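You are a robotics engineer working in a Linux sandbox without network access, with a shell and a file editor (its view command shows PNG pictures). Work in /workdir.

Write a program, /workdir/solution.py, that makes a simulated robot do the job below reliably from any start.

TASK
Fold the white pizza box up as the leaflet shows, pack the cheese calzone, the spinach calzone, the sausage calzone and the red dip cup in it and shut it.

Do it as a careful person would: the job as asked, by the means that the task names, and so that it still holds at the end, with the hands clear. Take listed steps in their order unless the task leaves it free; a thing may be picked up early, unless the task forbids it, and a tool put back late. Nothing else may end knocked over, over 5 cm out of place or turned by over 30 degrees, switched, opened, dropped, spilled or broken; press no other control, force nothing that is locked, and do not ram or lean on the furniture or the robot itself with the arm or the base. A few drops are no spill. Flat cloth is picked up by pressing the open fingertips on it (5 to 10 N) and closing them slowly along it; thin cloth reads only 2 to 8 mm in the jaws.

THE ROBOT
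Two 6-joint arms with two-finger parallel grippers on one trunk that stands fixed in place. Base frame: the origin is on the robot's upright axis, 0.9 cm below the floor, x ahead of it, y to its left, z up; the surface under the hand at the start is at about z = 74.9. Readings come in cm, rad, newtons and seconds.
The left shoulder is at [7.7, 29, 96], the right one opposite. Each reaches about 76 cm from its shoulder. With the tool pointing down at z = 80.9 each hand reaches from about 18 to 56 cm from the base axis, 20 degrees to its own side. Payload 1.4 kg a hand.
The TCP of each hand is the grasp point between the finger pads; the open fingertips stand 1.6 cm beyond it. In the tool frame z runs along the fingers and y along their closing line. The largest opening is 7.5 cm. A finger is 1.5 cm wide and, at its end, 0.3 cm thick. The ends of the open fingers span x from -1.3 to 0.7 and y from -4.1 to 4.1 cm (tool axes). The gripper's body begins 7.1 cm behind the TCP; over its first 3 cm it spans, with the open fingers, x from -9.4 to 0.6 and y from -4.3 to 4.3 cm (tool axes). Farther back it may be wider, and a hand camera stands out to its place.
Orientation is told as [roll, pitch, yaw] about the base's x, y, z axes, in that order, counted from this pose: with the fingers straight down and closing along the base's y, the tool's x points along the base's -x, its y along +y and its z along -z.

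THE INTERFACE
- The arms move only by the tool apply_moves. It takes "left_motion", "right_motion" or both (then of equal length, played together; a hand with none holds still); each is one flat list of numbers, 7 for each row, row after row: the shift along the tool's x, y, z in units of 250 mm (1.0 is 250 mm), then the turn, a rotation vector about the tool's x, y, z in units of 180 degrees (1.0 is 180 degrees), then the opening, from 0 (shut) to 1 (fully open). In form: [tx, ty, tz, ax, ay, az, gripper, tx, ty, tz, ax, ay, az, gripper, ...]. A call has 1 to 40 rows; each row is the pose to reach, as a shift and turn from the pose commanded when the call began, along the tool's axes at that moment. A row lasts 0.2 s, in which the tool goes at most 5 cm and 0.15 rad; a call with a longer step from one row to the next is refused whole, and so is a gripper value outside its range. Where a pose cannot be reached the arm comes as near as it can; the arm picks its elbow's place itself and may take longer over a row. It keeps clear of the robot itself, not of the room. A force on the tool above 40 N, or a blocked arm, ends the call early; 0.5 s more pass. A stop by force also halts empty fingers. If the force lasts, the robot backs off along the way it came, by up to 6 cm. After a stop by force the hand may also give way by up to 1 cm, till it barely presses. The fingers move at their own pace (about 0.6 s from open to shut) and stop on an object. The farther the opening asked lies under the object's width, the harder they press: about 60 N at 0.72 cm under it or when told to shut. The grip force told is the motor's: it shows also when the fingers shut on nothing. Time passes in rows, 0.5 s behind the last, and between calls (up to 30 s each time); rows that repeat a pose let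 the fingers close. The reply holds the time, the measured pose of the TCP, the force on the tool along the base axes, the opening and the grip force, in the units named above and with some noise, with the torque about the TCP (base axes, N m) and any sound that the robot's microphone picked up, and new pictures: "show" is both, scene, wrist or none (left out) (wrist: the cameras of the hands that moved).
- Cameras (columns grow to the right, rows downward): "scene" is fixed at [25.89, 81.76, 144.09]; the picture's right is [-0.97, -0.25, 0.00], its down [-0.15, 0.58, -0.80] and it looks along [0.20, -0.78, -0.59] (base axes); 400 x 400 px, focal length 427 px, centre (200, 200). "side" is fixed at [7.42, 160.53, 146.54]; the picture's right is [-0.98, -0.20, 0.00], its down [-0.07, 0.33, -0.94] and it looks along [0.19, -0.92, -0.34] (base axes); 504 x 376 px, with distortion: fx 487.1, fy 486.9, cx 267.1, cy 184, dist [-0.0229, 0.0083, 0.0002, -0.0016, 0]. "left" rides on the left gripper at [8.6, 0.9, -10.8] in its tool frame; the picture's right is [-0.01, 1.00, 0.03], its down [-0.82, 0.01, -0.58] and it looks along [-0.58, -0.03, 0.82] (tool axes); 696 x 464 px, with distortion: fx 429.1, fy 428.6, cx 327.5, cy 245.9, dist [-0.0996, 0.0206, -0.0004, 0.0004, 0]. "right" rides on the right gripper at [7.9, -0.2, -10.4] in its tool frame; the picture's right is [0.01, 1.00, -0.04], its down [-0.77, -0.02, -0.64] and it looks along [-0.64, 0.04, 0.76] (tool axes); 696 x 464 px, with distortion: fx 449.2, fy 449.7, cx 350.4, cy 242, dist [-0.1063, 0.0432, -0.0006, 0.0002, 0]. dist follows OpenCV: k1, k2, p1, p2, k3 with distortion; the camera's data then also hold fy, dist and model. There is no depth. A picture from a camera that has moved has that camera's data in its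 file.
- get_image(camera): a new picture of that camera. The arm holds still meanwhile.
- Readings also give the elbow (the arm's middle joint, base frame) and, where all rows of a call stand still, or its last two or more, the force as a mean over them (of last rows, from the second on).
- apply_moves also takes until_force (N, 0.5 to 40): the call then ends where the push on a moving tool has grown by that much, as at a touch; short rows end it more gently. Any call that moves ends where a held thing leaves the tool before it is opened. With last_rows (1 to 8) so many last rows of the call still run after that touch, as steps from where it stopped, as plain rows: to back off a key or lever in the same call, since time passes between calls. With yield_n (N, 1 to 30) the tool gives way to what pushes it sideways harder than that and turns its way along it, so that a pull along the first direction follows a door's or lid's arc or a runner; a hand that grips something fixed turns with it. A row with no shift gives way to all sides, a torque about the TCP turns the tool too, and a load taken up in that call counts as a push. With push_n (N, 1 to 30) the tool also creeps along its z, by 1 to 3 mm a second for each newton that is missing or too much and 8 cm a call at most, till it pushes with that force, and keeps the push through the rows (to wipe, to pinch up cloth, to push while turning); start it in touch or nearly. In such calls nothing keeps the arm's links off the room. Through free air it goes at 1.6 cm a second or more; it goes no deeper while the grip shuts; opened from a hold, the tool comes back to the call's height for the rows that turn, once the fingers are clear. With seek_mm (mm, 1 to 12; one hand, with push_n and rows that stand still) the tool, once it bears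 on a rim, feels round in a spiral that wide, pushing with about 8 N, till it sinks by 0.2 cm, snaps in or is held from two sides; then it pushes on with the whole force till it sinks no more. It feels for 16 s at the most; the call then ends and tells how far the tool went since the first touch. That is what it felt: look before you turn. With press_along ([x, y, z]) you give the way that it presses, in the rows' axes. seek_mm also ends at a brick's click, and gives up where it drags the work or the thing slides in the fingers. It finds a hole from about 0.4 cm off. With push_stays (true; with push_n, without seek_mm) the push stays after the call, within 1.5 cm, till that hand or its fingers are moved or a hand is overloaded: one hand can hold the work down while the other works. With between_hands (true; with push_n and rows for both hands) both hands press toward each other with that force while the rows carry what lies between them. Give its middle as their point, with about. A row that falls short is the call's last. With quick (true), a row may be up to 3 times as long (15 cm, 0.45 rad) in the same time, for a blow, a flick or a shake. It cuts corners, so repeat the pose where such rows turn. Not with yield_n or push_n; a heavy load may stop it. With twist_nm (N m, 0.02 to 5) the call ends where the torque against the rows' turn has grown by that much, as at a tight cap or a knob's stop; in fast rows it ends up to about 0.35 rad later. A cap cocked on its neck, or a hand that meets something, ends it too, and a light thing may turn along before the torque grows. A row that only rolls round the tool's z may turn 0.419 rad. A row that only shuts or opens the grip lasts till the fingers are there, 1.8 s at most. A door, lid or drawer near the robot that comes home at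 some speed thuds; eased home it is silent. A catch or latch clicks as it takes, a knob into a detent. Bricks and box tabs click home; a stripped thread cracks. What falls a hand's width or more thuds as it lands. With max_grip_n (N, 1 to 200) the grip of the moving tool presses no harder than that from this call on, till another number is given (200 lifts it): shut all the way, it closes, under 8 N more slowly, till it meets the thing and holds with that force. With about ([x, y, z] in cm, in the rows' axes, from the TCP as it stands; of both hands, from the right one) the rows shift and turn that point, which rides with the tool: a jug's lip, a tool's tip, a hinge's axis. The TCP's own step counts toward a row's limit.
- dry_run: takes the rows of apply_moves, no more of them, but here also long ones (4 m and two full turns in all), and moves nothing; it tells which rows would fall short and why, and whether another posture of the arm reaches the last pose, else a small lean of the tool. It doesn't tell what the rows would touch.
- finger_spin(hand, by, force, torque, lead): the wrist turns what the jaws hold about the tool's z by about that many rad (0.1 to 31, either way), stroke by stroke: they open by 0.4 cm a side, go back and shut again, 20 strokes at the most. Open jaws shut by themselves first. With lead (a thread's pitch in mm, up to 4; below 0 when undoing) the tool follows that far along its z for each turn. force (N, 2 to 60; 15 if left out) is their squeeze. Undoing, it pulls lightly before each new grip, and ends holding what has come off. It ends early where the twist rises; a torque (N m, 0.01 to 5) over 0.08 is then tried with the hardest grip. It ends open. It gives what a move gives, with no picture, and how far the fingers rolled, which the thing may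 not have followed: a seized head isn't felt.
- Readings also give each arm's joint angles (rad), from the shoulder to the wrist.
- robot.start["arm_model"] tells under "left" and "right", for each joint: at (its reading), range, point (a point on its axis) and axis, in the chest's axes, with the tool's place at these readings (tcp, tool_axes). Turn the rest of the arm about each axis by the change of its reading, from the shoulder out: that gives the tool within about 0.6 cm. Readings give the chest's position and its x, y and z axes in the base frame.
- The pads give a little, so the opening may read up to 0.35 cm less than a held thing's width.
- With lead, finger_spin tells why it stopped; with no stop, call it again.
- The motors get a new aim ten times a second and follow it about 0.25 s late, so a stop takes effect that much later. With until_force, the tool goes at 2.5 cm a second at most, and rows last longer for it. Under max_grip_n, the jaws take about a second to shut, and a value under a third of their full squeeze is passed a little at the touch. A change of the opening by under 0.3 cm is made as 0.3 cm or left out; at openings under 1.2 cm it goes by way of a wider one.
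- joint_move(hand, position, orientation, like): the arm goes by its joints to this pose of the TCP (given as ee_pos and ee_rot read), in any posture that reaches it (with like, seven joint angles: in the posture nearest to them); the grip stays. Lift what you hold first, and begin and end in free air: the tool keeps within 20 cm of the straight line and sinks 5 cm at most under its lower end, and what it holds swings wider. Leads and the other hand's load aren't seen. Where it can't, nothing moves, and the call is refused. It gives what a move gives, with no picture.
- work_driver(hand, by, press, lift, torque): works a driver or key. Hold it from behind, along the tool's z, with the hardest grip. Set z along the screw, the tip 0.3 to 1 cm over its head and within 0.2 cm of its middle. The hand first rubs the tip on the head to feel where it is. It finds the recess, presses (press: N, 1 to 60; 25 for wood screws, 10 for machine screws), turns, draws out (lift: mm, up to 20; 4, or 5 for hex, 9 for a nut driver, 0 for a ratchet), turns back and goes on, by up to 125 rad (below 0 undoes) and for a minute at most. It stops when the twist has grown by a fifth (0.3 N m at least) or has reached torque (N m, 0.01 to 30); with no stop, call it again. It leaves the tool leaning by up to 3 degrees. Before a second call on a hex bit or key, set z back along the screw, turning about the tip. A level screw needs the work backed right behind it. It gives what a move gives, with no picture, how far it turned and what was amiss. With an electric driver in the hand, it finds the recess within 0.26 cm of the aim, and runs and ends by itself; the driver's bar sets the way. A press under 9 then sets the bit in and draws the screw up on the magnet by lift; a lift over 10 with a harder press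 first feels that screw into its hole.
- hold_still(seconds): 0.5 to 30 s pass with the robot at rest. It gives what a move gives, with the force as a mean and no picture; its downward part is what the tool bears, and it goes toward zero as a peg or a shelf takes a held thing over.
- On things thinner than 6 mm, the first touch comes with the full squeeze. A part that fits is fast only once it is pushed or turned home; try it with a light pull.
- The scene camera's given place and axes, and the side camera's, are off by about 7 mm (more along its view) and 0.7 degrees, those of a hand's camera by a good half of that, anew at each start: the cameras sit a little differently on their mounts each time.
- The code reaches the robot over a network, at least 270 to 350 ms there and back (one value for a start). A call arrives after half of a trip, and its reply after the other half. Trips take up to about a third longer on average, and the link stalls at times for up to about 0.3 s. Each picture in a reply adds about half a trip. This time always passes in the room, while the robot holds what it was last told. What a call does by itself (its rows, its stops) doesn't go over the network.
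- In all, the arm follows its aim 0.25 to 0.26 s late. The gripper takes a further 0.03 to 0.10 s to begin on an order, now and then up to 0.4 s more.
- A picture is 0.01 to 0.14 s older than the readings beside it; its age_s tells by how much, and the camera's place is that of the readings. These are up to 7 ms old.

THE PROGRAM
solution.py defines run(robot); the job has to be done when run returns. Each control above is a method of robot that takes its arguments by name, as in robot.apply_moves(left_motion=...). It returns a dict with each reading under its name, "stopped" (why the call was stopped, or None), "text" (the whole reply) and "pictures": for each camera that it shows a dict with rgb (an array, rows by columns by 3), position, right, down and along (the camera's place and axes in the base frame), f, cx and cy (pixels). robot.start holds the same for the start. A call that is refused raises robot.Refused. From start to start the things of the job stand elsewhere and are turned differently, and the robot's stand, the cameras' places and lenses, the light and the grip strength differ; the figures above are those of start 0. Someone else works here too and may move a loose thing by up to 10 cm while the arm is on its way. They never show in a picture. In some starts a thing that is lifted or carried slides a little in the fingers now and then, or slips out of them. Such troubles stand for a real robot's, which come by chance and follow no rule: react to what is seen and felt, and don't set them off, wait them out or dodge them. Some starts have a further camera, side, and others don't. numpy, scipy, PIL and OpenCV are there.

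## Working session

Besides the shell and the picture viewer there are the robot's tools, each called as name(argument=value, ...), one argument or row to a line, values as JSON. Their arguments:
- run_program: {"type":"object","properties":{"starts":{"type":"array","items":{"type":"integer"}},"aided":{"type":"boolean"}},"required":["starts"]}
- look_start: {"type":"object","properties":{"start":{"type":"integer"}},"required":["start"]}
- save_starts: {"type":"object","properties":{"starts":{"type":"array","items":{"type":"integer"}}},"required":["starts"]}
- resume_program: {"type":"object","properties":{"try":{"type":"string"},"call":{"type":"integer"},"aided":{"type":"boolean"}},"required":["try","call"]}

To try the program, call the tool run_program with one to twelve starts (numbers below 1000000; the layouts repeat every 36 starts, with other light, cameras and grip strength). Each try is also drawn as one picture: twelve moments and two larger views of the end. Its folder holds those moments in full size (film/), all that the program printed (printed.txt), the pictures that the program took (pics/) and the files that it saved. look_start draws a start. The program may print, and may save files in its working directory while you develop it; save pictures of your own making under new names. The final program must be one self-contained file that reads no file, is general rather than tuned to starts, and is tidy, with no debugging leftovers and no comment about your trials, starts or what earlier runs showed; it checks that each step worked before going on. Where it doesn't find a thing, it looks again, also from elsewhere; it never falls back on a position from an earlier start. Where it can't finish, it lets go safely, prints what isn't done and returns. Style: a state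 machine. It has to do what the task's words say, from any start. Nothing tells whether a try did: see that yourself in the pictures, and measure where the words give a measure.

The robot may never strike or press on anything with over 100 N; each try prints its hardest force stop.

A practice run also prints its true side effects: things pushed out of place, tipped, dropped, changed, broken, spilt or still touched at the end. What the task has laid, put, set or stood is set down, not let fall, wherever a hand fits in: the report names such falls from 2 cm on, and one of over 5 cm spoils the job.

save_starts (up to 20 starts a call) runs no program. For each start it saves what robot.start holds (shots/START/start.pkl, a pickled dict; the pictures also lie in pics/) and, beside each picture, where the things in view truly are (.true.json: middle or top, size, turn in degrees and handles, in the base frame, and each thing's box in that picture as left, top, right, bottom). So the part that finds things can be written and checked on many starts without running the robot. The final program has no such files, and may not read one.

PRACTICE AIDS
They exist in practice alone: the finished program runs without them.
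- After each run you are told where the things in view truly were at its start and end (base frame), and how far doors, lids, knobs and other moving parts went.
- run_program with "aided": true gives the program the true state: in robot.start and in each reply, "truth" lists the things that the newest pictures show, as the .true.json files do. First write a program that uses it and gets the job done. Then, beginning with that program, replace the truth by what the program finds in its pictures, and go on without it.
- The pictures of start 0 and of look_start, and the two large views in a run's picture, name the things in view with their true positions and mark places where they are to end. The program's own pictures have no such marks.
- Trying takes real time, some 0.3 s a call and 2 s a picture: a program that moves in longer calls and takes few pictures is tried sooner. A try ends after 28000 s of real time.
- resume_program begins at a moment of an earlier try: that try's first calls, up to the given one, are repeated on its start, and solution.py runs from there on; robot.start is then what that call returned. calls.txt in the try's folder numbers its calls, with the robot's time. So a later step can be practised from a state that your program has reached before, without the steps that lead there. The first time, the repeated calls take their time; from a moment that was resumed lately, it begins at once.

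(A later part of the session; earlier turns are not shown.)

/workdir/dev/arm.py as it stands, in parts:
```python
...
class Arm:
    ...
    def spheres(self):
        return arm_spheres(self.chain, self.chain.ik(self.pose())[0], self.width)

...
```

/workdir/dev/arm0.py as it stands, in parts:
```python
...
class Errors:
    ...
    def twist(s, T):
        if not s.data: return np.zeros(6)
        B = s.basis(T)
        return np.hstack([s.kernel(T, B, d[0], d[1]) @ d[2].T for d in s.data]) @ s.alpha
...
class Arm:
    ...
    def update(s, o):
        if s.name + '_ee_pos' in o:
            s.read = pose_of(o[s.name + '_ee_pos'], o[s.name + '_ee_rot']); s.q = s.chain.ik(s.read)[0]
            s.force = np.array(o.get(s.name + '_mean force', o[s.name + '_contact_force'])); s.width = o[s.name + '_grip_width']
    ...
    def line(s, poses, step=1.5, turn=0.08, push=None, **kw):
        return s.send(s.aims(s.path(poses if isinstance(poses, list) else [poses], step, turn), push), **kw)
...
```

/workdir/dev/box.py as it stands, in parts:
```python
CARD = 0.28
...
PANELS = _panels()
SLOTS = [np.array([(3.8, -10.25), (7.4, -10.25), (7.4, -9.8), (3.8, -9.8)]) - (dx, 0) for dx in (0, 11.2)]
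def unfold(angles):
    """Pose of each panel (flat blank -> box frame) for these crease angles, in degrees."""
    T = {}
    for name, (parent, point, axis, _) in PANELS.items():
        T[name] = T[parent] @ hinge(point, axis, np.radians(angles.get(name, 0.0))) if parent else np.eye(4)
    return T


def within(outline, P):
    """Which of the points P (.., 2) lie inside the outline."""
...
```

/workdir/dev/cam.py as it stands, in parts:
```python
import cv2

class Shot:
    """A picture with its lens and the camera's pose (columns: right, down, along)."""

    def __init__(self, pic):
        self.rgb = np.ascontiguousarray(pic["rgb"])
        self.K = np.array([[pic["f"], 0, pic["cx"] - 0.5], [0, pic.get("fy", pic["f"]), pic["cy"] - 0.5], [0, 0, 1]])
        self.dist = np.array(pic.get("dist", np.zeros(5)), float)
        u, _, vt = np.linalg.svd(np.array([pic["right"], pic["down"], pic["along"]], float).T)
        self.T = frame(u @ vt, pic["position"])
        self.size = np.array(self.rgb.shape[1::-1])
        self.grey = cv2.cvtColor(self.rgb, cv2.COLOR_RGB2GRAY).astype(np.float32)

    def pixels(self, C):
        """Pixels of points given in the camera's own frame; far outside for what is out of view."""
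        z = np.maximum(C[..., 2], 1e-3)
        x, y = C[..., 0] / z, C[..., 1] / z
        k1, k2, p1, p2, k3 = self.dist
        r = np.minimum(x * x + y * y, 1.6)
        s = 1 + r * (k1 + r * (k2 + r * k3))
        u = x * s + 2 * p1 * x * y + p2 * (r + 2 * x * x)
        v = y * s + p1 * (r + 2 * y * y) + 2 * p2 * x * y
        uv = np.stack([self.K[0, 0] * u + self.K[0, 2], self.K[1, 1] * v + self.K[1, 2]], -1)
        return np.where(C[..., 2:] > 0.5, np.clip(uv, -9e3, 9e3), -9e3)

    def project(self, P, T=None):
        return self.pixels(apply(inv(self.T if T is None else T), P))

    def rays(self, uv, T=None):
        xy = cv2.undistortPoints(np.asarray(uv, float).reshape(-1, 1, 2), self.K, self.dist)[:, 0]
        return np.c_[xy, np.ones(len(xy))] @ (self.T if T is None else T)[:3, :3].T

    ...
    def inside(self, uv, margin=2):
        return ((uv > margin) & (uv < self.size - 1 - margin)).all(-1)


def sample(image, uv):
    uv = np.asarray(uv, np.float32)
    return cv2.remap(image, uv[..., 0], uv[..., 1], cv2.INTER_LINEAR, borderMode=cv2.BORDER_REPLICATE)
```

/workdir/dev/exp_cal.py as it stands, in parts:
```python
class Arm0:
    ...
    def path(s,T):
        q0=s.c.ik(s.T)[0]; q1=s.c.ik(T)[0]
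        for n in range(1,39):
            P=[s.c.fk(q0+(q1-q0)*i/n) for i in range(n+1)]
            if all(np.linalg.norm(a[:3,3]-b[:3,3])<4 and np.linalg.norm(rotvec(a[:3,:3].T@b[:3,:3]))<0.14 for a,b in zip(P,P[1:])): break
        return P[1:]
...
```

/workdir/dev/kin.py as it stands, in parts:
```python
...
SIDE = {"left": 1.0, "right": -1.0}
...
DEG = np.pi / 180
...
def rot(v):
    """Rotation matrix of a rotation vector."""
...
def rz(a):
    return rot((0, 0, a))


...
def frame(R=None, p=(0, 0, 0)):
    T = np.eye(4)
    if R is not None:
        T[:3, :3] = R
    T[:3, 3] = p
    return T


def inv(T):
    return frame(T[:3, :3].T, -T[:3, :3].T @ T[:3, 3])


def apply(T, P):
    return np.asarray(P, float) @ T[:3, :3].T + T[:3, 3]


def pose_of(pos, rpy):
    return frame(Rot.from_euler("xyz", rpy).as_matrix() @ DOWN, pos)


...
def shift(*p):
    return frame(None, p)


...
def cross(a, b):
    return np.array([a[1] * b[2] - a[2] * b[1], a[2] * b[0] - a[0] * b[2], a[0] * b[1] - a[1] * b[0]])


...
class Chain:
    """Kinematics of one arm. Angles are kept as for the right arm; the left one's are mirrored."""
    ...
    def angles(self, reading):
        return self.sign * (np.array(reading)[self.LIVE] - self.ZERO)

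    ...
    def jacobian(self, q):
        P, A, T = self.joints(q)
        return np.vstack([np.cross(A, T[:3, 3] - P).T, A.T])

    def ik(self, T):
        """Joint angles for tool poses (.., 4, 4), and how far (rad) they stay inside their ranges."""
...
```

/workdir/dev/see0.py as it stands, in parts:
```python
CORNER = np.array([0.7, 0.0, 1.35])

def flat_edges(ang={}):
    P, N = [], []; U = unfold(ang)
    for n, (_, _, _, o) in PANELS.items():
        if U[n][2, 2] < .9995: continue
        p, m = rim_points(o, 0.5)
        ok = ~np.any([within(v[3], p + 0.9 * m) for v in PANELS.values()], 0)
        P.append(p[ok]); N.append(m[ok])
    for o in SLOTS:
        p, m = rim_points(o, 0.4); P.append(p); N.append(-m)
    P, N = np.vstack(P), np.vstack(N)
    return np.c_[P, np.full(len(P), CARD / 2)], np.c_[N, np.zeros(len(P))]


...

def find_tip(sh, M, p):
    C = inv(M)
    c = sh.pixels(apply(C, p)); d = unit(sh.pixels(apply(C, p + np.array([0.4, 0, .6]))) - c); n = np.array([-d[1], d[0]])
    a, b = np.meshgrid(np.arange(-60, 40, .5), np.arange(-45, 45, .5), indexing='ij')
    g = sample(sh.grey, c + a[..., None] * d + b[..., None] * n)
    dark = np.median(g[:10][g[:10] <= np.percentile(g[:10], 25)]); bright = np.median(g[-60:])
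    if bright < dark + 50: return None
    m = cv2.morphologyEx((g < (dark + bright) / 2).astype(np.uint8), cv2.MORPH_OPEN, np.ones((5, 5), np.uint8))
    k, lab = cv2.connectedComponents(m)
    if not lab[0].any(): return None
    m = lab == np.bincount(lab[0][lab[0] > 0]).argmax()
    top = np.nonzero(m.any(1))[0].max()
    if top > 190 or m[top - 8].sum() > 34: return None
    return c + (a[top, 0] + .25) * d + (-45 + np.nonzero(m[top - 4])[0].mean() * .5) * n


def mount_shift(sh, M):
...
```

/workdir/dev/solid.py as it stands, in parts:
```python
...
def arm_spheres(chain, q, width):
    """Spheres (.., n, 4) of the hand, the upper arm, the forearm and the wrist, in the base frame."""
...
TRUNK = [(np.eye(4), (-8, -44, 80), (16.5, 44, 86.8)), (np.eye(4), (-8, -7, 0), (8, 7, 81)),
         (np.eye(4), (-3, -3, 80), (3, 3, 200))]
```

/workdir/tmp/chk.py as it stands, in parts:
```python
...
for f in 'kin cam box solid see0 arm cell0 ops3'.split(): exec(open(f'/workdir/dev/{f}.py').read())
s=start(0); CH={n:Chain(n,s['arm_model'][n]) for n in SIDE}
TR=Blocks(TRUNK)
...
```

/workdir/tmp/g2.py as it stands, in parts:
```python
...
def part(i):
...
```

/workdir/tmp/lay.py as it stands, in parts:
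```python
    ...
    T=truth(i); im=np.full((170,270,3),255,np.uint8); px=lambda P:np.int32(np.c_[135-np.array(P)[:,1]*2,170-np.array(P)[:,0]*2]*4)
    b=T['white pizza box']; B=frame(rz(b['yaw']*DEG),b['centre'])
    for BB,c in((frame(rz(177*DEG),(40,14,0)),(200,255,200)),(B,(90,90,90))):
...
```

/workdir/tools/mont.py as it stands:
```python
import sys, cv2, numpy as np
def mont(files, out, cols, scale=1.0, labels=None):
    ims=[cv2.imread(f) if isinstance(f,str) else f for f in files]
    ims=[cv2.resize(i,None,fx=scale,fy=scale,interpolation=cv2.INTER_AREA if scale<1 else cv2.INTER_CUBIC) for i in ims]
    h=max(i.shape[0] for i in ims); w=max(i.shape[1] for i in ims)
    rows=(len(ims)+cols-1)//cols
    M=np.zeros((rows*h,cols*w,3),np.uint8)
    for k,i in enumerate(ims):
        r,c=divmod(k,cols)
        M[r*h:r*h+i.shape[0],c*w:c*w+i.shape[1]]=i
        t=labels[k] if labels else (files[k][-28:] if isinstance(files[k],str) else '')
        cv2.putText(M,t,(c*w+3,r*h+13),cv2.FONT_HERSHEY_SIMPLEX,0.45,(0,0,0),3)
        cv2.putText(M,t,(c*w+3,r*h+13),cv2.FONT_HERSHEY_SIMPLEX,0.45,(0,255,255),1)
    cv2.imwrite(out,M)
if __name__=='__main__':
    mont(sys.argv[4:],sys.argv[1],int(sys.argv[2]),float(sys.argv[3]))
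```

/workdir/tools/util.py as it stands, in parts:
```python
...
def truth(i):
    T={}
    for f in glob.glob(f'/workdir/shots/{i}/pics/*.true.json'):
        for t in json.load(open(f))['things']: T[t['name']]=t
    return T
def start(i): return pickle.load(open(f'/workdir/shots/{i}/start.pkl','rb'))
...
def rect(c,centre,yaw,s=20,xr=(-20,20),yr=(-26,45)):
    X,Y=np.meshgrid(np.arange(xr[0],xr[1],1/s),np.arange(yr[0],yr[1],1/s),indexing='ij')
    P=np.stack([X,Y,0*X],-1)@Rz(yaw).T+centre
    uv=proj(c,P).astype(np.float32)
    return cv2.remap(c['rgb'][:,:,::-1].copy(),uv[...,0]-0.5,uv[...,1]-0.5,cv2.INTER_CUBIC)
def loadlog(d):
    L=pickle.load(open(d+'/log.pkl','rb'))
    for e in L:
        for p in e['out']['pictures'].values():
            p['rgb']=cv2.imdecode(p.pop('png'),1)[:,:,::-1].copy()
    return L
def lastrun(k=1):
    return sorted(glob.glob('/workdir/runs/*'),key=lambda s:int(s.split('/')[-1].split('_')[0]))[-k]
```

View /workdir/runs/031_start18/film.png

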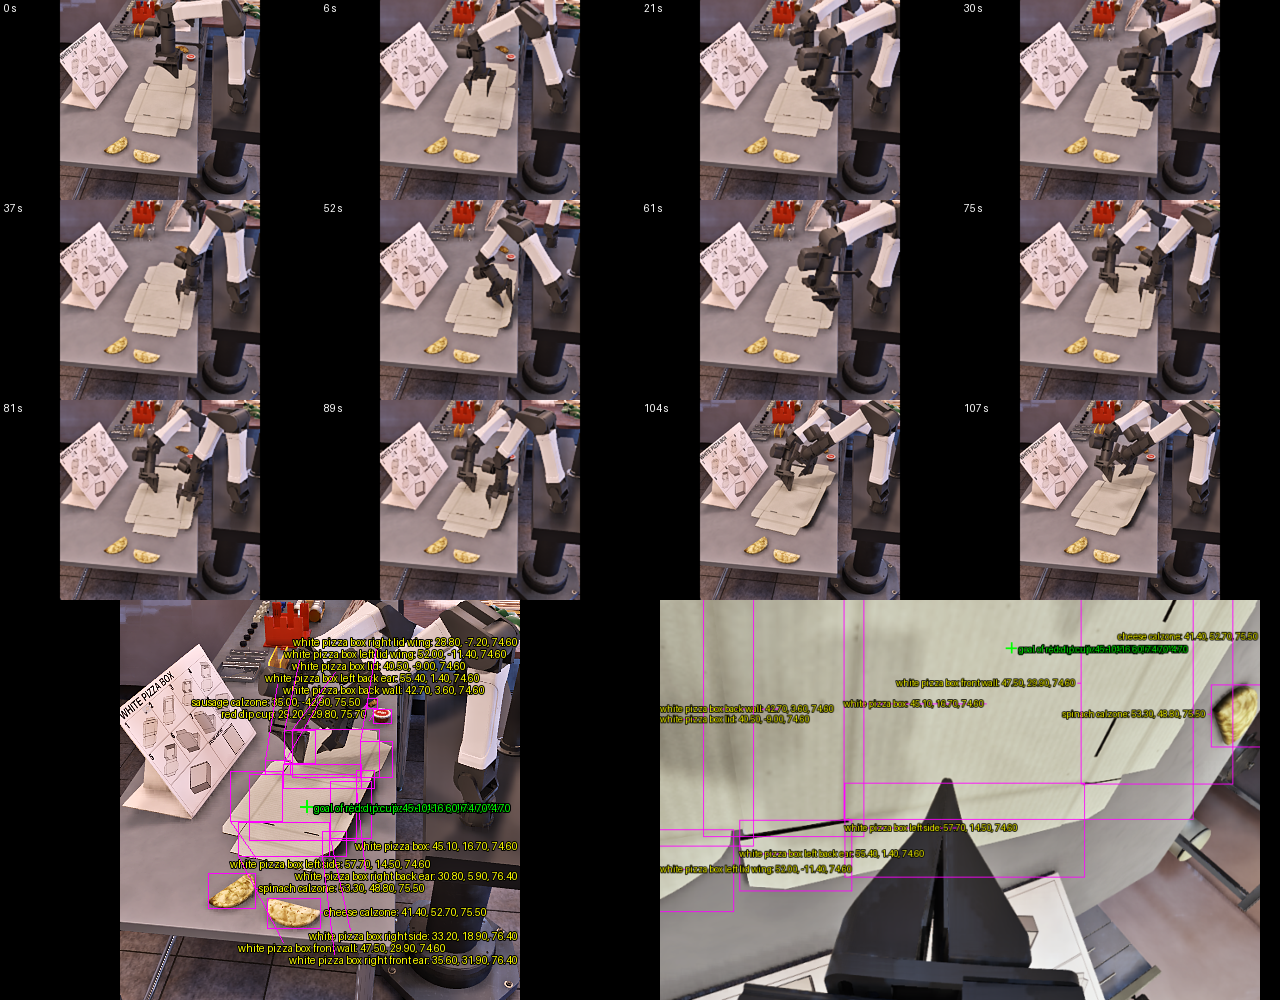

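```bash
cd /workdir && cat > dev/see.py <<'E'
NAMES = list(PANELS)


def _pieces():
    """Short pieces of the blank's edges: panel number, sample points and outward normal."""
    out = []
    for k, outline in [(k, PANELS[n][3]) for k, n in enumerate(NAMES)] + [(0, slot[::-1]) for slot in SLOTS]:
        for a, b in zip(outline, np.roll(outline, -1, 0)):
            length = np.linalg.norm(b - a)
            if length > 1.2:
                t = np.r_[b - a, 0] / length
                along = np.linspace(0.3, length - 0.3, 7 * int(length / 3.8 + 1)).reshape(-1, 7, 1)
                out += [(k, np.r_[a, 0] + t * s, cross(t, Z)) for s in along]
    return [np.array(v) for v in zip(*out)]


OWNER, EDGE, OUTWARD = _pieces()


def panel_poses(angles):
    return np.array(list(unfold(angles).values()))


def first_hit(U, eye, rays):
    """Number of the panel that each ray meets first, or -1."""
    best, which = np.full(len(rays), np.inf), np.full(len(rays), -1)
    for k, T in enumerate(U):
        e, d = apply(inv(T), eye), rays @ T[:3, :3]
        t = (np.sign(e[2]) * CARD / 2 - e[2]) / (d[:, 2] + 1e-12)
        near = np.nonzero((t > 0) & (t < best))[0]
        near = near[within(PANELS[NAMES[k]][3], e + t[near, None] * d[near])]
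        best[near], which[near] = t[near], k
    return which


class Outline:
    """The edges of the box that a camera should see from the pose C (box frame)."""

    def __init__(self, shot, C, angles):
        U, eye = panel_poses(angles), C[:3, 3]
        facing = np.sign(np.einsum("ki,ki->k", eye - U[:, :3, 3], U[:, :3, 2]))
        faces = U[:, :3, 2] * facing[:, None]
        local = EDGE + (facing[OWNER] * CARD / 2)[:, None, None] * Z
        R = U[OWNER, :3, :3]
        P = np.einsum("kij,knj->kni", R, local) + U[OWNER, None, :3, 3]
        uv = shot.project(P, C)
        run = uv[:, -1] - uv[:, 0]
        length = np.linalg.norm(run, axis=1) + 1e-9
        normal = run[:, ::-1] * (1, -1) / length[:, None]
        out = shot.project(P[:, 3] + 0.1 * np.einsum("kij,kj->ki", R, OUTWARD), C) - uv[:, 3]
        normal *= np.sign((out * normal).sum(1))[:, None]
        probes = np.clip(uv[:, ::3] + np.multiply.outer((-2.5, 2.5), normal)[:, :, None], -50, shot.size + 50)
        own, behind = first_hit(U, eye, shot.rays(probes, C)).reshape(2, -1, 3)
        alike = (behind >= 0) & (np.einsum("kni,ki->kn", faces[behind], faces[OWNER]) > 0.97)
        keep = ((own == OWNER[:, None]).all(1) & ~alike.any(1) & (length > 5)
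                & (shot.inside(uv, 4) & (sample(shot.hidden, uv) < 0.5)).all(1))
        self.owner, self.local, self.points = OWNER[keep], local[keep, 3], P[keep]
        self.uv, self.normal = uv[keep], normal[keep]
        self.bright = ((behind < 0).all(1) & (faces[OWNER, 2] > 0.85))[keep]
        scale = shot.K[0, 0] / np.linalg.norm(P[keep, 3] - eye, axis=1)
        self.noise = np.hypot(0.5, np.where(self.bright, 0.05, 0.14) * scale)

    def steps(self, shot, reach):
        """The step in brightness across each piece, at offsets from -reach to reach pixels."""
        s = np.arange(-reach - 2, reach + 3)
        S = (self.uv[:, :, None] + self.normal[:, None, None] * s[:, None]).reshape(-1, len(s), 2)
        v = sample(shot.light, S)
        shown = shot.inside(S[:, 2:-2]) & (sample(shot.hidden, S[:, 2:-2]) < 0.5)
        d = np.sort(((v[:, :-4] + v[:, 1:-3] - v[:, 3:-1] - v[:, 4:]) * shown / 2).reshape(len(self.uv), 7, -1), 1)
        falling, rising = d[:, 1:4].mean(1), -d[:, 3:6].mean(1)
        return np.where(self.bright[:, None], falling, np.maximum(falling, rising))

    def candidates(self, shot, reach):
        """For each piece, the offsets of the edges found near it and their odds against chance."""
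        d = self.steps(shot, reach)
        a, b, c = d[:, :-2], d[:, 1:-1], d[:, 2:]
        peak = (b > a) & (b >= c) & (b > 0.02)
        offset = np.arange(1 - reach, reach) + 0.5 * (a - c) / np.minimum(a - 2 * b + c, -1e-9)
        odds = np.minimum(b / np.where(self.bright, 0.14, 0.08)[:, None], 1) ** 2 * np.where(self.bright, 400, 80)[:, None]
        return [(o[p], w[p]) for o, w, p in zip(offset, odds, peak)]


def match(J, noise, candidates, mean, P, beam=40):
    """Picks at most one candidate for each piece so that all agree. Gives estimate, covariance, evidence, picks."""
    x, P, score, picks = mean[None], P[None], np.zeros(1), np.zeros((1, len(J)), bool)
    for k in sorted(range(len(J)), key=lambda k: (-candidates[k][1].max(initial=0), k * 0.618 % 1)):
        offset, odds = candidates[k]
        gain = P @ J[k]
        var = gain @ J[k] + noise[k] ** 2
        miss = offset - (x @ J[k])[:, None]
        gains = np.log(odds) - (miss ** 2 / var[:, None] + np.log(2 * np.pi * var)[:, None]) / 2
        table = score[:, None] + np.c_[gains, np.where((gains.max(1, initial=0) > 0) & (var < 2 * noise[k] ** 2), -99, 0)]
        h, c = np.unravel_index(np.argsort(-table, None)[:beam], table.shape)
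        used = c < len(offset)
        K = gain[h] * (used / var[h])[:, None]
        x = x[h] + K * np.c_[miss, np.zeros(len(x))][h, c, None]
        P, score, picks = P[h] - K[:, :, None] * gain[h, None], table[h, c], picks[h]
        picks[:, k] = used
    return x[0], P[0], score[0], picks[0]


def nudged(T, twist):
    return frame(rot(twist[3:6]) @ T[:3, :3], T[:3, 3] + twist[:3])


def fit_box(shot, B, carrier, angles, doubt, S):
    """Fits the box to a picture: a small move of the camera's carrier (covariance S) and changes of the angles."""
    mount, free = inv(carrier) @ shot.T, [n for n in NAMES if doubt[n] > 0]
    prior = np.diag(np.r_[np.zeros(6), [doubt[n] ** 2 for n in free]])
    prior[:6, :6] = S
    small = np.r_[[1e-2] * 3, [1e-4] * 3, [1e-2] * len(free)]

    def state(x):
        return inv(B) @ nudged(carrier, x) @ mount, {**angles, **{n: angles[n] + d for n, d in zip(free, x[6:])}}

    x, P = np.zeros(len(prior)), prior
    for _ in range(3):
        seen = Outline(shot, *state(x))
        if len(seen.uv) < 2:
            return None

        def offsets(x):
            C, a = state(x)
            T = panel_poses(a)[seen.owner]
            return (shot.project(np.einsum("kij,kj->ki", T[:, :3, :3], seen.local) + T[:, :3, 3], C) * seen.normal).sum(1)

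        J = (np.array([offsets(x + d) for d in np.diag(small)]) - offsets(x)).T / small
        reach = int(np.clip(3 * np.sqrt(np.einsum("ki,ij,kj->k", J, P + 0.1 * prior, J).max()) + 5, 8, 130))
        step, P, evidence, picks = match(J, seen.noise, seen.candidates(shot, reach), -x, prior)
        x = x + step
        if np.abs(J @ step).max() < 2:
            break
    return dict(move=x[:6], cov=P[:6, :6], angles=state(x)[1], doubt=dict(zip(free, np.sqrt(np.diag(P)[6:]))),
                evidence=evidence, seen=seen, picks=picks)


class Errors:
    """How a true pose differs from the one read: linear in weights that the filter learns."""

    WAVES = np.random.default_rng(1).normal(size=(12, 12)) * np.r_[[1 / 22] * 3, [0.6] * 9]

    def __init__(self, chain=None):
        self.chain = chain
        self.weights = np.zeros(24 + 12 * len(self.WAVES) if chain else 6)

    def basis(self, T):
        if not self.chain:
            return np.diag([0.8] * 3 + [0.011] * 3)
        J, R, none = self.chain.jacobian(self.chain.ik(T)[0]), T[:3, :3], np.zeros((3, 3))
        phase = self.WAVES @ np.r_[T[:3, 3], R.ravel()]
        waves = np.r_[np.cos(phase), np.sin(phase)] / np.sqrt(len(phase))
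        return np.hstack([np.r_[0 * J[:3], J[3:]] * 0.04, J * 0.008, np.r_[R, none] * 0.3, np.r_[np.eye(3), none] * 0.4,
                          np.r_[none, R] * 0.01, np.kron(waves, np.diag([0.25] * 3 + [0.007] * 3))])

    def true(self, T):
        return nudged(T, self.basis(T) @ self.weights)

    def read(self, T):
        return nudged(T, -self.basis(nudged(T, -self.basis(T) @ self.weights)) @ self.weights)


class Belief:
    """The box's place and crease angles, and the errors of the arms and the scene camera (a Kalman filter)."""

    SLACK = np.diag([0.07] * 3 + [0.003] * 3) ** 2

    def __init__(self, errors):
        self.errors = errors
        ends = np.cumsum([4] + [len(e.weights) for e in errors.values()])
        self.part = {n: slice(a, b) for n, a, b in zip(errors, ends, ends[1:])}
        self.P = np.eye(ends[-1])
        self.B = shift(0, 0, 74.3)
        self.angles, self.doubt = dict.fromkeys(NAMES, 0.0), dict.fromkeys(NAMES, 0.0)

    def loosen(self, cm, degrees):
        self.P[[0, 1, 3], [0, 1, 3]] += np.square([cm, cm, degrees * DEG])

    def link(self, camera, read):
        """How the state moves the camera's carrier against the box."""
        H = np.zeros((6, len(self.P)))
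        H[:3, :3], H[:, 3] = -np.eye(3), -np.r_[cross(Z, read[:3, 3] - self.B[:3, 3]), Z]
        H[:, self.part[camera]] = self.errors[camera].basis(read)
        return H, H @ self.P @ H.T + self.SLACK * (0.01 if camera == "scene" else 1)

    def fit(self, shot, angles=None):
        S = self.link(shot.camera, shot.read)[1]
        return fit_box(shot, self.B, self.place(shot), angles or self.angles, self.doubt, S)

    def place(self, shot):
        """Gives the picture its true pose, as far as that is known, and returns that of its carrier."""
        carrier = self.errors[shot.camera].true(shot.read)
        shot.T = carrier @ shot.mount
        return carrier

    def learn(self, shot, fit):
        H, S = self.link(shot.camera, shot.read)
        K = np.linalg.solve(S, H @ self.P).T
        self.correct(K @ fit["move"], K @ (S - fit["cov"]) @ K.T)
        self.angles.update(fit["angles"])
        self.doubt.update({n: max(d, 1.5) for n, d in fit["doubt"].items()})
        self.place(shot)

    def correct(self, change, gain):
        self.P -= (gain + gain.T) / 2
        self.B = frame(rz(change[3]) @ self.B[:3, :3], self.B[:3, 3] + change[:3])
        for name, e in self.errors.items():
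            e.weights = e.weights + change[self.part[name]]


def search_box(shot, B, angles, span, turn):
    """The box's most likely poses within span (cm) and turn (degrees) of B, by its edges in a distant picture."""
    gx, gy = (cv2.Sobel(shot.light, cv2.CV_32F, *d) / 8 * (shot.hidden < 0.5) for d in ((1, 0), (0, 1)))
    size, way = np.minimum(np.hypot(gx, gy) / 0.05, 1), np.arctan2(-gy, -gx)
    maps = [size * (np.cos(way - k * np.pi / 8) > 0.94) for k in range(16)]
    maps = np.array([cv2.GaussianBlur(cv2.dilate(m, np.ones((5, 5))), (0, 0), 1.5) for m in maps])
    maps = np.concatenate([maps - maps.mean(0), 0.6 * (np.maximum(maps, np.roll(maps, 8, 0)) - 2 * maps.mean(0))])
    maps[:, [0, -1]] = maps[:, :, [0, -1]] = 0
    grid = np.arange(-span, span + 0.1, 1.25)
    moves = np.array([(x, y, 0) for x in grid for y in grid])
    bare = copy.copy(shot)
    bare.hidden, bare.inside = 0 * shot.hidden, lambda uv, margin: True
    found = []
    for a in np.arange(-turn, turn + 0.1, 3):
        T = B @ frame(rz(a * DEG))
        seen = Outline(bare, inv(T) @ shot.T, angles)
        uv = shot.project(apply(T, seen.points[:, ::3]) + moves[:, None, None])
        run = (uv[:, :, 2] - uv[:, :, 0]) @ (1, 1j)
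        normal = run * (seen.normal @ (1, 1j)) / ((seen.uv[:, -1] - seen.uv[:, 0]) @ (1, 1j))
        u, v = np.moveaxis(np.clip(np.rint(uv[:, :, 1]), 0, shot.size - 1).astype(int), -1, 0)
        score = maps[np.rint(np.angle(normal) * 8 / np.pi).astype(int) % 16 + 16 * ~seen.bright, v, u].sum(1)
        found.append((score.max(), shift(*moves[score.argmax()]) @ T))
    return [T for _, T in sorted(found, key=lambda f: -f[0])[:4]]
E
python3 - <<'E'
s=open('/workdir/dev/cam.py').read()
s=s.replace("import cv2","import copy\n\nimport cv2")
s=s.replace("    def __init__(self, pic):\n","    def __init__(self, pic, camera, read=None):\n")
s=s.replace('''.astype(np.float32)

    def pixels''','''.astype(np.float32)
        self.light = np.log(cv2.GaussianBlur(self.grey, (0, 0), 0.7) + 40)
        self.hidden = np.zeros_like(self.grey)
        self.camera, self.read = camera, self.T if read is None else read
        self.mount = inv(self.read) @ self.T

    def hide(self, spheres, margin):
        """Marks what these spheres cover."""
        C = apply(inv(self.T), spheres[:, :3])
        for (u, v), c, r in zip(self.pixels(C), C, spheres[:, 3] + margin):
            if c[2] > r + 2 and np.hypot(*c[:2]) < 1.25 * c[2] + r:
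                cv2.circle(self.hidden, (int(u), int(v)), int(self.K[0, 0] * r * np.linalg.norm(c) / c[2] ** 2), 1, -1)

    def pixels''')
open('/workdir/dev/cam.py','w').write(s)
E
cat > tmp/base.py <<'E'
import sys,time; sys.path.insert(0,'/workdir/tools')
from util import *
from mont import mont
def use(fs):
    for f in fs.split(): exec(compile(open(f'/workdir/dev/{f}.py').read(),f,'exec'),globals())
use('kin cam box solid see')
def draw(sh,fit,scale=1):
    im=sh.rgb[:,:,::-1].copy(); im[sh.hidden>.5]=im[sh.hidden>.5]*.7+(60,0,0)
    if scale!=1: im=cv2.resize(im,None,fx=scale,fy=scale,interpolation=cv2.INTER_CUBIC)
    if fit:
        for uv,p,b in zip(fit['seen'].uv,fit['picks'],fit['seen'].bright):
            a=np.int32(((uv[[0,-1]]+.5)*scale-.5)*8); cv2.line(im,tuple(a[0]),tuple(a[1]),((0,200,0) if b else (255,160,0)) if p else (0,0,255),1,cv2.LINE_AA,3)
    return im
def yaw(B): return np.degrees(np.arctan2(B[1,0],B[0,0]))
E
cat > tmp/t1.py <<'E'
exec(open('/workdir/tmp/base.py').read())
ims=[]
for i in range(36):
    s=start(i); b=truth(i)['white pizza box']; t=time.time()
    ch={n:Chain(n,s['arm_model'][n]) for n in SIDE}; rd={n:pose_of(s[n+'_ee_pos'],s[n+'_ee_rot']) for n in SIDE}
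    K=Belief({'scene':Errors(),**{n:Errors(ch[n]) for n in SIDE}})
    def shot(c):
        sh=Shot(s['pictures'][c],c,rd.get(c))
        for n in SIDE: sh.hide(arm_spheres(ch[n],ch[n].ik(rd[n])[0],7.5),.5 if n==c else 1)
        return sh
    sh=shot('scene'); K.loosen(2,3); fits=[]
    for T in search_box(sh,shift(41,7,74.3),K.angles,26,180):
        K.B=T; f=K.fit(sh); fits.append((f['evidence'],T,f))
    _,K.B,f=max(fits,key=lambda f:f[0]); K.learn(sh,f); out=[]
    def rep(f): out.append(f"{f['evidence']:4.0f} {f['picks'].sum():2d}/{len(f['picks']):2d} {(K.B[:3,3]-b['centre']).round(1)} {(yaw(K.B)-b['yaw']+180)%360-180:4.1f}|" if f else 'none')
    rep(f); ims.append(draw(sh,f)[100:])
    for n in SIDE:
        sh=shot(n); f=K.fit(sh)
        if f: K.learn(sh,f)
        rep(f)
    print(i,*out,round(time.time()-t,1))
mont(ims[:20],'tmp/a.png',5,.85)
E
python3 tmp/t1.py
```

```text
Traceback (most recent call last):
  File "/workdir/tmp/t1.py", line 18, in <module>
    sh=shot(n); f=K.fit(sh)
                  ~~~~~^^^^
  File "see", line 186, in fit
  File "see", line 182, in link
ValueError: could not broadcast input array from shape (6,165) into shape (6,168)
```

```bash
cd /workdir && sed -i 's/np.zeros(24 + 12/np.zeros(21 + 12/' dev/see.py && python3 tmp/t1.py
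```

```text
0  208 41/41 [-0.3 -0.2 -0.4] -0.2|  128 29/29 [-0.4  0.  -0.1] -0.2|  140 30/30 [-0.2  0.2 -0.4] -0.0| 3.0
1  186 36/36 [-0.4  0.2  0. ]  0.3|  229 48/48 [-0.6 -0.1  0.6]  0.1|   25  7/ 7 [-0.3  0.2  0.5]  0.4| 2.7
2  100 25/26 [ 2.   6.1 -1.2] -179.9|   68 24/52 [ 1.7  5.6 -1.5] -179.9|   33 12/14 [ 2.1  6.  -1.1] -179.6| 2.3
3  189 39/40 [-1.7  0.8  0.1] -0.5|  226 47/47 [-0.4  0.2  0. ] -0.1|  235 49/49 [-0.2  0.3  0. ] -0.1| 2.9
4  126 26/28 [-1.4 -0.8  0.7] -0.3|  146 33/33 [-0.4  0.2  0.2] -0.2|   54 13/13 [-0.1  0.1  0.2]  0.2| 2.3
5  154 31/31 [-0.5 -0.6  0. ]  0.2|  115 25/25 [-0.1 -0.1 -0.1]  0.0|  136 30/30 [-0.1  0.3 -0.1]  0.0| 1.9
6  214 42/43 [ 0.1 -1.2 -0.5]  1.2|  172 37/37 [-0.2 -0.5  0.1]  1.1|   87 20/21 [-0.2  0.1  0.2]  0.7| 2.1
7  141 28/28 [-0.4 -0.7  0.6] -0.1|  105 24/24 [-0.1  0.  -0.2] -0.3|   80 18/18 [-0.   0.1 -0.1] -0.2| 2.0
8  149 31/42 [ 0.7  0.2 -0.1]  0.5|  116 26/26 [-0.  -0.1  0.2]  0.1|   26  7/ 7 [-0.   0.   0.2]  0.1| 2.6
9  117 24/24 [ 0.3 -1.2 -0.1]  0.3|  224 47/47 [-0.3  0.4  0.1]  0.3|  286 58/58 [-0.2  0.5  0.1]  0.2| 1.4
10  188 37/47 [ 0.6 -0.8  0.9] -0.1|  140 31/32 [-0.6 -0.1  0.5]  0.3|   60 14/14 [-0.5 -0.1  0.3]  0.4| 2.9
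11  296 56/56 [-0.5  1.5  0.1]  0.3|  112 25/25 [-0.   0.7 -0.2]  0.0|   62 15/15 [-0.2  0.3  0.1] -0.1| 3.1
12  169 33/33 [-0.1 -0.6 -0.7]  0.1|   65 15/15 [-0.3 -0.5 -0.9]  0.2|   68 16/16 [-0.2 -0.3 -0.6]  0.3| 1.9
13  155 30/30 [-0.2  0.7  0.3]  0.7|  190 41/41 [-0.2 -0.8 -0.1]  1.0|   96 21/24 [-0.4 -0.6 -0.2]  0.5| 1.6
14  198 39/39 [ 1.1 -0.1  0.4] -0.1|  128 27/27 [0.6 0.1 0.3]  0.0|   36  9/ 9 [ 0.4 -0.1  0.2] -0.0| 2.1
15  222 43/43 [ 0.5 -0.8  0.8] -0.7|   95 22/22 [-0.2 -0.5  0.4] -0.3|  269 56/56 [ 0.1 -0.5  0.1] -0.3| 2.6
16  203 40/42 [-0.1  0.2 -0.4] -0.4|  207 44/44 [-0.2  0.1 -0.2] -0.5|   17  5/ 5 [-0.2  0.1 -0.1] -0.5| 2.3
17  235 45/45 [ 0.1 -0.6 -0.1]  0.5|   89 20/20 [-0.4  0.3  0.2]  0.4|  218 46/46 [-0.   0.4  0.1]  0.5| 2.2
18  187 37/37 [ 0.4 -0.4 -0.2]  0.0|   71 17/20 [-0.9 -0.3 -0.2] -0.4|   84 19/19 [-0.7 -0.6 -0.1] -0.2| 2.4
19  195 38/38 [ 0.4 -0.4  0.2]  0.2|   22  7/ 7 [ 0.4 -0.8  0. ]  0.2|  213 45/45 [-0.1 -0.5  0.4]  0.3| 2.2
20  122 25/26 [-1.3  0.9  0.3]  0.6|  196 41/41 [ 0.   0.4 -0.2]  0.1|   99 23/23 [-0.3  0.6  0. ]  0.1| 2.8
21  139 28/28 [0.9 0.5 1. ]  0.4|   79 19/19 [ 0.7 -0.3 -0.3]  0.1|  119 26/26 [ 0.3 -0.4 -0.2] -0.1| 2.9
22  213 41/42 [ 0.8 -0.9  0.7]  0.7|  156 34/34 [0.4 0.2 0.3]  0.5|  196 42/43 [ 0.1 -0.1  0.4]  0.6| 2.3
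23  213 41/41 [0.1 0.5 0.1] -0.4|   90 21/21 [-0.1 -0.2 -0.2] -0.1|  124 27/27 [-0.  -0.3 -0.2] -0.1| 2.3
24   78 17/17 [ 1.7 -2.   1. ]  0.6|  210 45/45 [ 0.2 -0.2  0.7]  0.5|   94 21/22 [-0.  -0.1  0.5]  0.3| 1.4
25  163 32/32 [-0.3 -0.9  0.5]  0.3|  194 41/41 [ 0.3 -0.5  0.1]  0.0|  241 50/50 [ 0.3 -0.4 -0.2] -0.0| 2.0
26  222 43/43 [-0.1  0.8  0.2] -0.4|  248 51/51 [ 0.1 -0.1  0. ] -0.3|  238 49/49 [ 0.4 -0.1 -0.1] -0.2| 3.0
27  222 43/43 [ 0.1 -0.3  0.1] -0.4|  171 36/36 [ 0.4 -0.3  0.2] -0.3|   61 15/16 [ 0.1  0.1 -0.3] -0.5| 2.4
28  107 22/26 [ 1.  -0.1 -0.3]  0.0|  143 31/31 [ 0.5 -0.3 -0.5] -0.1|  112 24/24 [ 0.3 -0.5 -0.2] -0.3| 2.5
29  192 40/40 [-1.  -0.4  0.6]  0.3|   61 14/14 [-0.6 -0.3  0.7]  0.2|  218 46/46 [-0.2 -0.2  0.1]  0.1| 2.5
30  238 46/46 [ 0.2 -0.1  0.1]  0.3|  179 38/38 [0.2 0.5 0.1]  0.4|   49 12/12 [-0.1  0.1  0. ]  0.2| 2.6
31  173 34/34 [-0.2  0.   0.1]  0.1|  132 30/30 [-0.4 -0.4 -0.2]  0.1|   93 21/21 [-0.6 -0.3 -0.2] -0.1| 2.9
32  196 39/39 [0.  0.3 0.6]  0.3|  189 41/41 [-0.   0.6  0.5]  0.3|  295 60/60 [-0.1  0.5  0.2]  0.3| 3.4
33   91 19/28 [-0.5 -1.   0.6]  0.7|   22  6/ 6 [-0.5 -1.2  0.6]  0.5|  172 37/38 [-1.2  0.4  0.4]  1.0| 2.0
34  151 30/30 [-0.3 -1.  -0.7]  0.2|  126 28/28 [-0.1  0.6  0. ] -0.4|   73 17/17 [-0.1  0.2  0.2] -0.3| 2.4
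35  156 31/31 [-0.5  0.6  0.5]  0.4|  168 37/37 [0.5 0.  0.3]  0.1|  163 36/36 [ 0.2 -0.2  0.5]  0.1| 2.3
```

View /workdir/tmp/a.png

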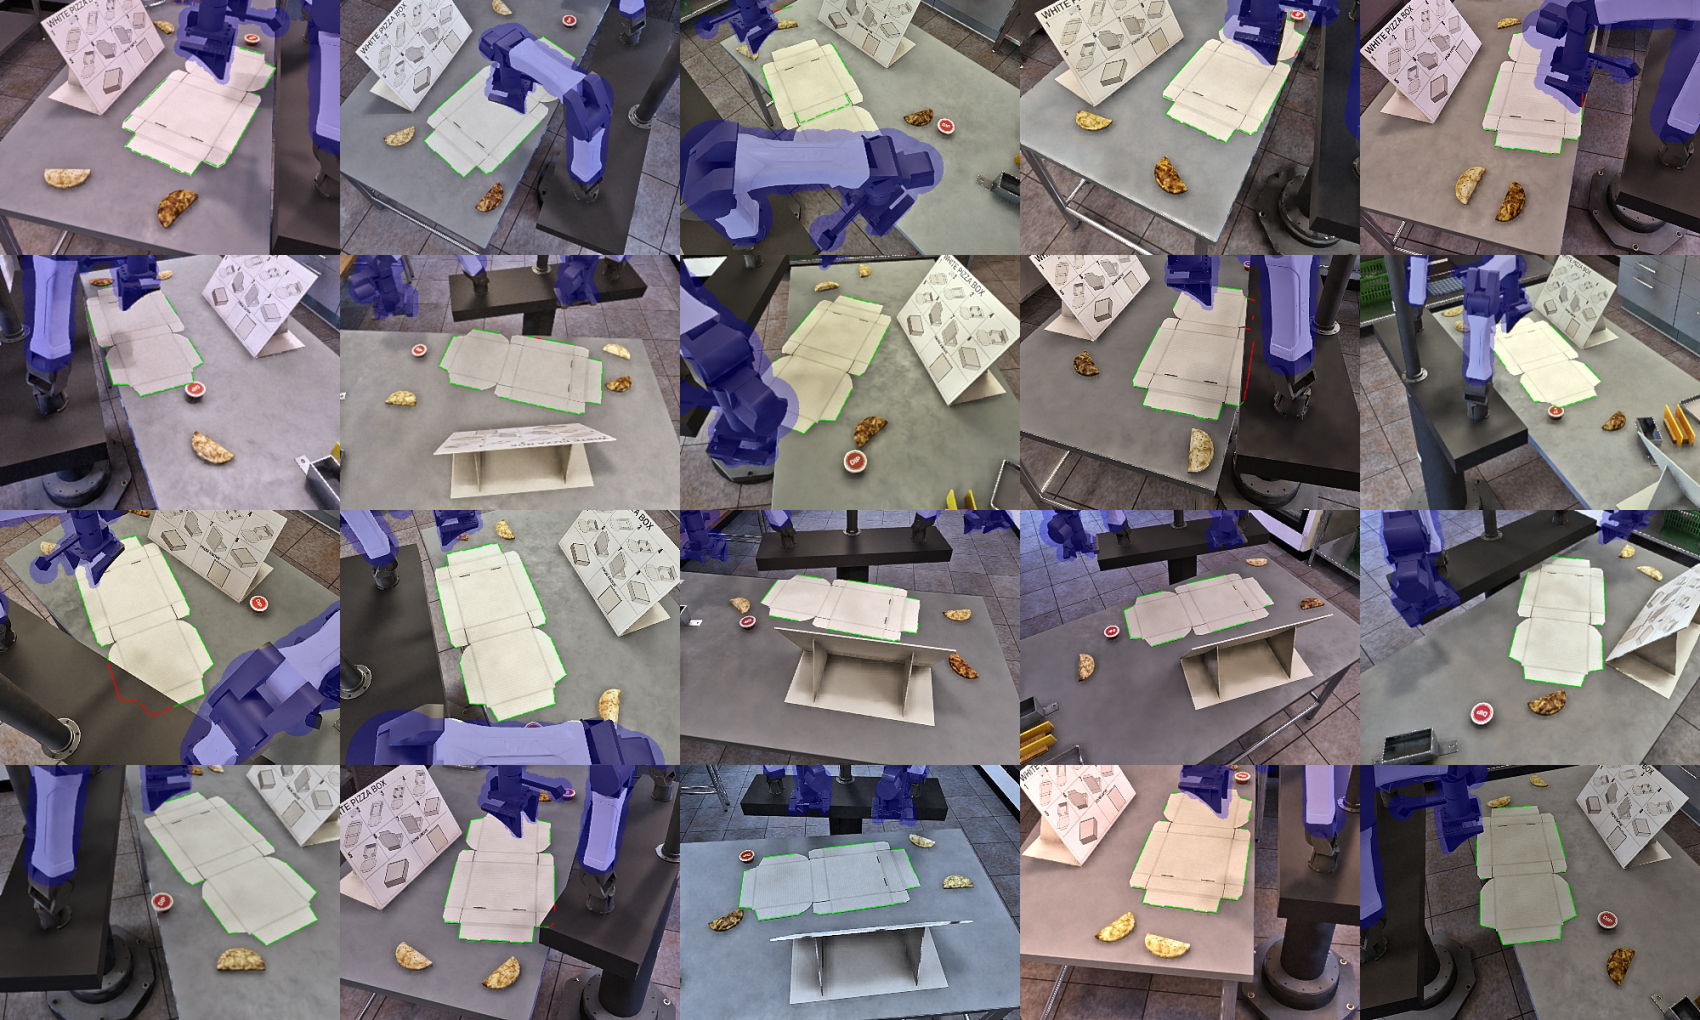

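```bash
cd /workdir && python3 - <<'E'
s=open('/workdir/dev/cam.py').read()
s=s.replace('''    def pixels(self, C):''','''    def hide_block(self, T, low, high):
        P = apply(T, np.stack(np.meshgrid(*np.linspace(low, high, 6).T), -1).reshape(-1, 3))
        uv = self.project(P)
        uv = uv[(np.abs(uv - self.size / 2) < 1.3 * self.K[0, 0]).all(1)]
        if len(uv) > 2:
            cv2.fillConvexPoly(self.hidden, cv2.convexHull(uv.astype(np.int32)), 1)

    def pixels(self, C):''')
open('/workdir/dev/cam.py','w').write(s)
E
cat > tmp/t2.py <<'E'
exec(open('/workdir/tmp/base.py').read())
L=loadlog(sorted(glob.glob(f'runs/{sys.argv[1]}*'))[0]); s=L[0]['out']; ims=[]
ch={n:Chain(n,s['arm_model'][n]) for n in SIDE}; K=Belief({'scene':Errors(),**{n:Errors(ch[n]) for n in SIDE}})
b=[t for t in s['truth'] if t['name']=='white pizza box'][0]; K.B=frame(rz(b['yaw']*DEG),b['centre']); K.P[3,3]=.001; rd={}; w={}
for e in L:
    o=e['out']
    for n in SIDE:
        if n+'_ee_pos' in o: rd[n]=pose_of(o[n+'_ee_pos'],o[n+'_ee_rot']); w[n]=o[n+'_grip_width']
    for c,p in o['pictures'].items():
        if c=='side': continue
        sh=Shot(p,c,rd.get(c)); t=time.time()
        for n in SIDE: sh.hide(arm_spheres(ch[n],ch[n].ik(rd[n])[0],w[n]),.5 if n==c else 1)
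        sh.hide_block(*TRUNK[0]); S=K.link(c,sh.read)[1]; f=K.fit(sh)
        if f:
            K.learn(sh,f); m=f['move']
            print(e['n'],c,f"{f['evidence']:4.0f} {f['picks'].sum():2d}/{len(f['picks']):2d}",m[:3].round(2),(m[3:]/DEG).round(1),'sd',np.sqrt(np.diag(S))[:3].round(2),np.sqrt(np.diag(f['cov']))[:3].round(2),'chi',round(m@np.linalg.solve(S,m),1),round(time.time()-t,2))
        if c!='scene': ims.append(draw(sh,f))
mont(ims[-12:],'tmp/a.png',4,.6)
E
python3 tmp/t2.py 004_start17 | head -40
```

```text
0 scene  241 45/45 [-0.2  -0.23 -0.44] [ 0.1 -0.4 -0.5] sd [1.28 2.46 1.28] [0.27 0.69 0.32] chi 0.6 0.02
0 right  218 46/46 [-0.48 -0.56  0.3 ] [-0.7 -0.8  2.5] sd [0.91 1.02 0.92] [0.04 0.06 0.07] chi 1.4 0.02
0 left   84 19/19 [ 1.07 -0.44 -0.31] [-0.4 -2.5 -2.5] sd [0.8  0.8  0.78] [0.24 0.27 0.54] chi 3.1 0.01
2 left  182 38/38 [-0.48 -0.81  0.  ] [ 0.6 -0.1  0.5] sd [0.32 0.38 0.57] [0.04 0.07 0.06] chi 10.6 0.02
3 left  147 30/30 [-0.27 -0.14 -0.16] [-0.1 -0.8  0.2] sd [0.4  0.4  0.25] [0.09 0.11 0.14] chi 1.9 0.01
4 left  211 42/42 [ 0.1  -0.1  -0.23] [-0.1 -0.   0.1] sd [0.14 0.14 0.13] [0.03 0.06 0.05] chi 4.6 0.02
5 left   61 13/13 [0.05 0.17 0.02] [ 0.3  0.2 -0.2] sd [0.24 0.26 0.18] [0.14 0.18 0.14] chi 1.7 0.01
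6 left   79 17/17 [-0.22 -0.22  0.06] [ 0.2  0.6 -0.6] sd [0.29 0.27 0.26] [0.09 0.16 0.11] chi 4.2 0.01
7 left  131 28/28 [ 0.07  0.18 -0.12] [0.1 0.1 0.3] sd [0.14 0.16 0.15] [0.05 0.07 0.09] chi 4.2 0.01
8 left  146 30/30 [0.03 0.06 0.14] [ 0.   0.1 -0.3] sd [0.14 0.16 0.16] [0.06 0.09 0.12] chi 2.4 0.01
9 left  199 39/39 [-0.04 -0.21 -0.  ] [ 0.1 -0.3 -0.1] sd [0.21 0.23 0.2 ] [0.07 0.09 0.04] chi 1.4 0.01
10 left  174 35/35 [-0.12 -0.13  0.12] [-0.1  0.1 -0.4] sd [0.11 0.12 0.12] [0.05 0.06 0.06] chi 6.7 0.02
11 left   87 18/18 [-0.03 -0.04 -0.06] [0.1 0.  0.1] sd [0.2  0.22 0.22] [0.09 0.13 0.16] chi 0.3 0.01
12 left  136 27/27 [-0.03 -0.05  0.1 ] [-0.2 -0.   0.1] sd [0.13 0.13 0.13] [0.08 0.11 0.05] chi 1.5 0.01
13 left  141 29/29 [-0.06 -0.04 -0.03] [ 0.1 -0.1  0.2] sd [0.11 0.14 0.12] [0.03 0.07 0.06] chi 1.2 0.01
14 left  175 35/35 [ 0.02  0.04 -0.02] [0.3 0.2 0.1] sd [0.1  0.11 0.11] [0.04 0.06 0.06] chi 3.1 0.01
15 left  130 26/26 [ 0.12  0.07 -0.1 ] [ 0.1 -0.1  0.2] sd [0.11 0.12 0.11] [0.07 0.08 0.06] chi 3.6 0.01
16 left  138 27/27 [0.04 0.06 0.09] [-0.2  0.   0.2] sd [0.14 0.15 0.13] [0.09 0.1  0.05] chi 2.0 0.01
17 left  174 37/38 [-0.09 -0.38 -0.01] [ 0.6 -0.1 -0. ] sd [0.14 0.15 0.16] [0.08 0.07 0.07] chi 9.5 0.02
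18 left  105 21/21 [-0.02 -0.04  0.11] [ 0.   0.  -0.1] sd [0.1  0.11 0.1 ] [0.04 0.1  0.07] chi 1.6 0.01
19 left  122 25/25 [0.02 0.05 0.27] [ 0.  -0.1 -0.3] sd [0.11 0.11 0.1 ] [0.06 0.09 0.04] chi 8.9 0.01
21 right  197 41/41 [ 1.09 -0.36  0.2 ] [-0.3 -0.4 -0.3] sd [0.49 0.51 0.31] [0.06 0.03 0.03] chi 6.7 0.02
22 right  126 26/26 [ 0.12 -0.26 -0.23] [-0.6 -0.2 -0. ] sd [0.18 0.16 0.16] [0.08 0.11 0.04] chi 8.5 0.01
23 right  200 39/39 [-0.04 -0.08  0.02] [ 0.   0.3 -0.1] sd [0.13 0.13 0.13] [0.04 0.05 0.06] chi 1.9 0.02
24 right  100 21/21 [0.1  0.02 0.02] [ 0.2 -0.2 -0.2] sd [0.15 0.16 0.15] [0.06 0.08 0.04] chi 1.7 0.01
25 right  190 38/38 [ 0.16  0.05 -0.14] [ 0.4 -0.2 -0.1] sd [0.16 0.15 0.15] [0.06 0.04 0.04] chi 3.6 0.02
26 right  173 35/35 [ 0.1  -0.05 -0.02] [-0.6 -0.3  0.2] sd [0.26 0.27 0.24] [0.04 0.07 0.1 ] chi 3.1 0.01
27 right  168 34/34 [-0.05  0.02  0.1 ] [0.3 0.1 0.1] sd [0.11 0.11 0.1 ] [0.06 0.04 0.03] chi 4.0 0.01
28 right  147 30/30 [-0.14  0.01 -0.1 ] [-0.3  0.   0.4] sd [0.12 0.13 0.11] [0.05 0.04 0.04] chi 7.7 0.01
29 right  142 29/29 [ 0.11 -0.15 -0.13] [-0.2 -0.   0. ] sd [0.13 0.13 0.13] [0.03 0.08 0.06] chi 4.0 0.01
30 right  163 33/33 [-0.08  0.19  0.06] [0.4 0.1 0.3] sd [0.11 0.12 0.1 ] [0.07 0.06 0.06] chi 11.2 0.01
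31 right  140 29/29 [ 0.1  -0.04  0.14] [-0.5 -0.1 -0.4] sd [0.19 0.2  0.19] [0.06 0.07 0.04] chi 4.3 0.01
32 right  104 21/21 [ 0.02 -0.05 -0.08] [-0.1 -0.   0.1] sd [0.12 0.12 0.13] [0.05 0.07 0.07] chi 1.2 0.01
33 right  160 32/32 [-0.11  0.12 -0.02] [0.2 0.1 0.4] sd [0.12 0.12 0.12] [0.06 0.06 0.08] chi 5.3 0.01
34 right  133 27/27 [-0.03  0.14 -0.01] [-0.2  0.3  0.5] sd [0.15 0.15 0.14] [0.08 0.11 0.06] chi 5.1 0.01
35 right  118 25/25 [ 0.02  0.19 -0.07] [0.3 0.1 0.1] sd [0.1 0.1 0.1] [0.05 0.04 0.04] chi 6.2 0.01
36 right  132 26/26 [ 0.01 -0.04 -0.03] [-0.2  0.3 -0.2] sd [0.1 0.1 0.1] [0.06 0.07 0.06] chi 3.0 0.01
37 right  141 28/28 [ 0.01 -0.06 -0.02] [-0.2 -0.1 -0.1] sd [0.09 0.1  0.1 ] [0.05 0.05 0.08] chi 1.3 0.01
38 right   88 18/18 [-0.09  0.17  0.07] [-0.1 -0.1  0.2] sd [0.13 0.13 0.13] [0.09 0.08 0.07] chi 3.4 0.01
```

```bash
cd /workdir && cat > tmp/t3.py <<'E'
exec(open('/workdir/tmp/base.py').read())
src=open('dev/see0.py').read(); exec(src[:src.index('def flat_edges')]+src[src.index('def find_tip'):src.index('class Errors')])
ims=[];lab=[];out=[]
for i in range(36):
    s=start(i)
    for n in SIDE:
        sh=Shot(s['pictures'][n],n,pose_of(s[n+'_ee_pos'],s[n+'_ee_rot'])); m=mount_shift(sh,sh.mount); out.append(m if m is not None else np.full(3,np.nan))
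        for y in(3.85,-3.85):
            p=CORNER+(0,y,0); u=find_tip(sh,sh.mount,p); c=sh.pixels(apply(inv(sh.mount),p))
            if m is None or i<3:
                im=sh.rgb[:,:,::-1].copy(); cv2.circle(im,tuple(np.int32(c)),2,(0,0,255),-1)
                if u is not None: cv2.circle(im,tuple(np.int32(u+.5)),2,(0,255,0),-1)
                ims.append(cv2.getRectSubPix(im,(140,170),(c[0],c[1]+25))); lab.append(f'{i}{n[0]}')
print(np.isnan(out)[:,0].sum(),np.nanmean(out,0),np.nanstd(out,0),np.nanmax(np.abs(out),0)); mont(ims[:60],'tmp/b.png',12,labels=lab)
E
python3 tmp/t3.py
```

```text
8 [-0.018 -0.048  0.016] [0.378 0.287 0.395] [1.392 0.851 0.911]
```

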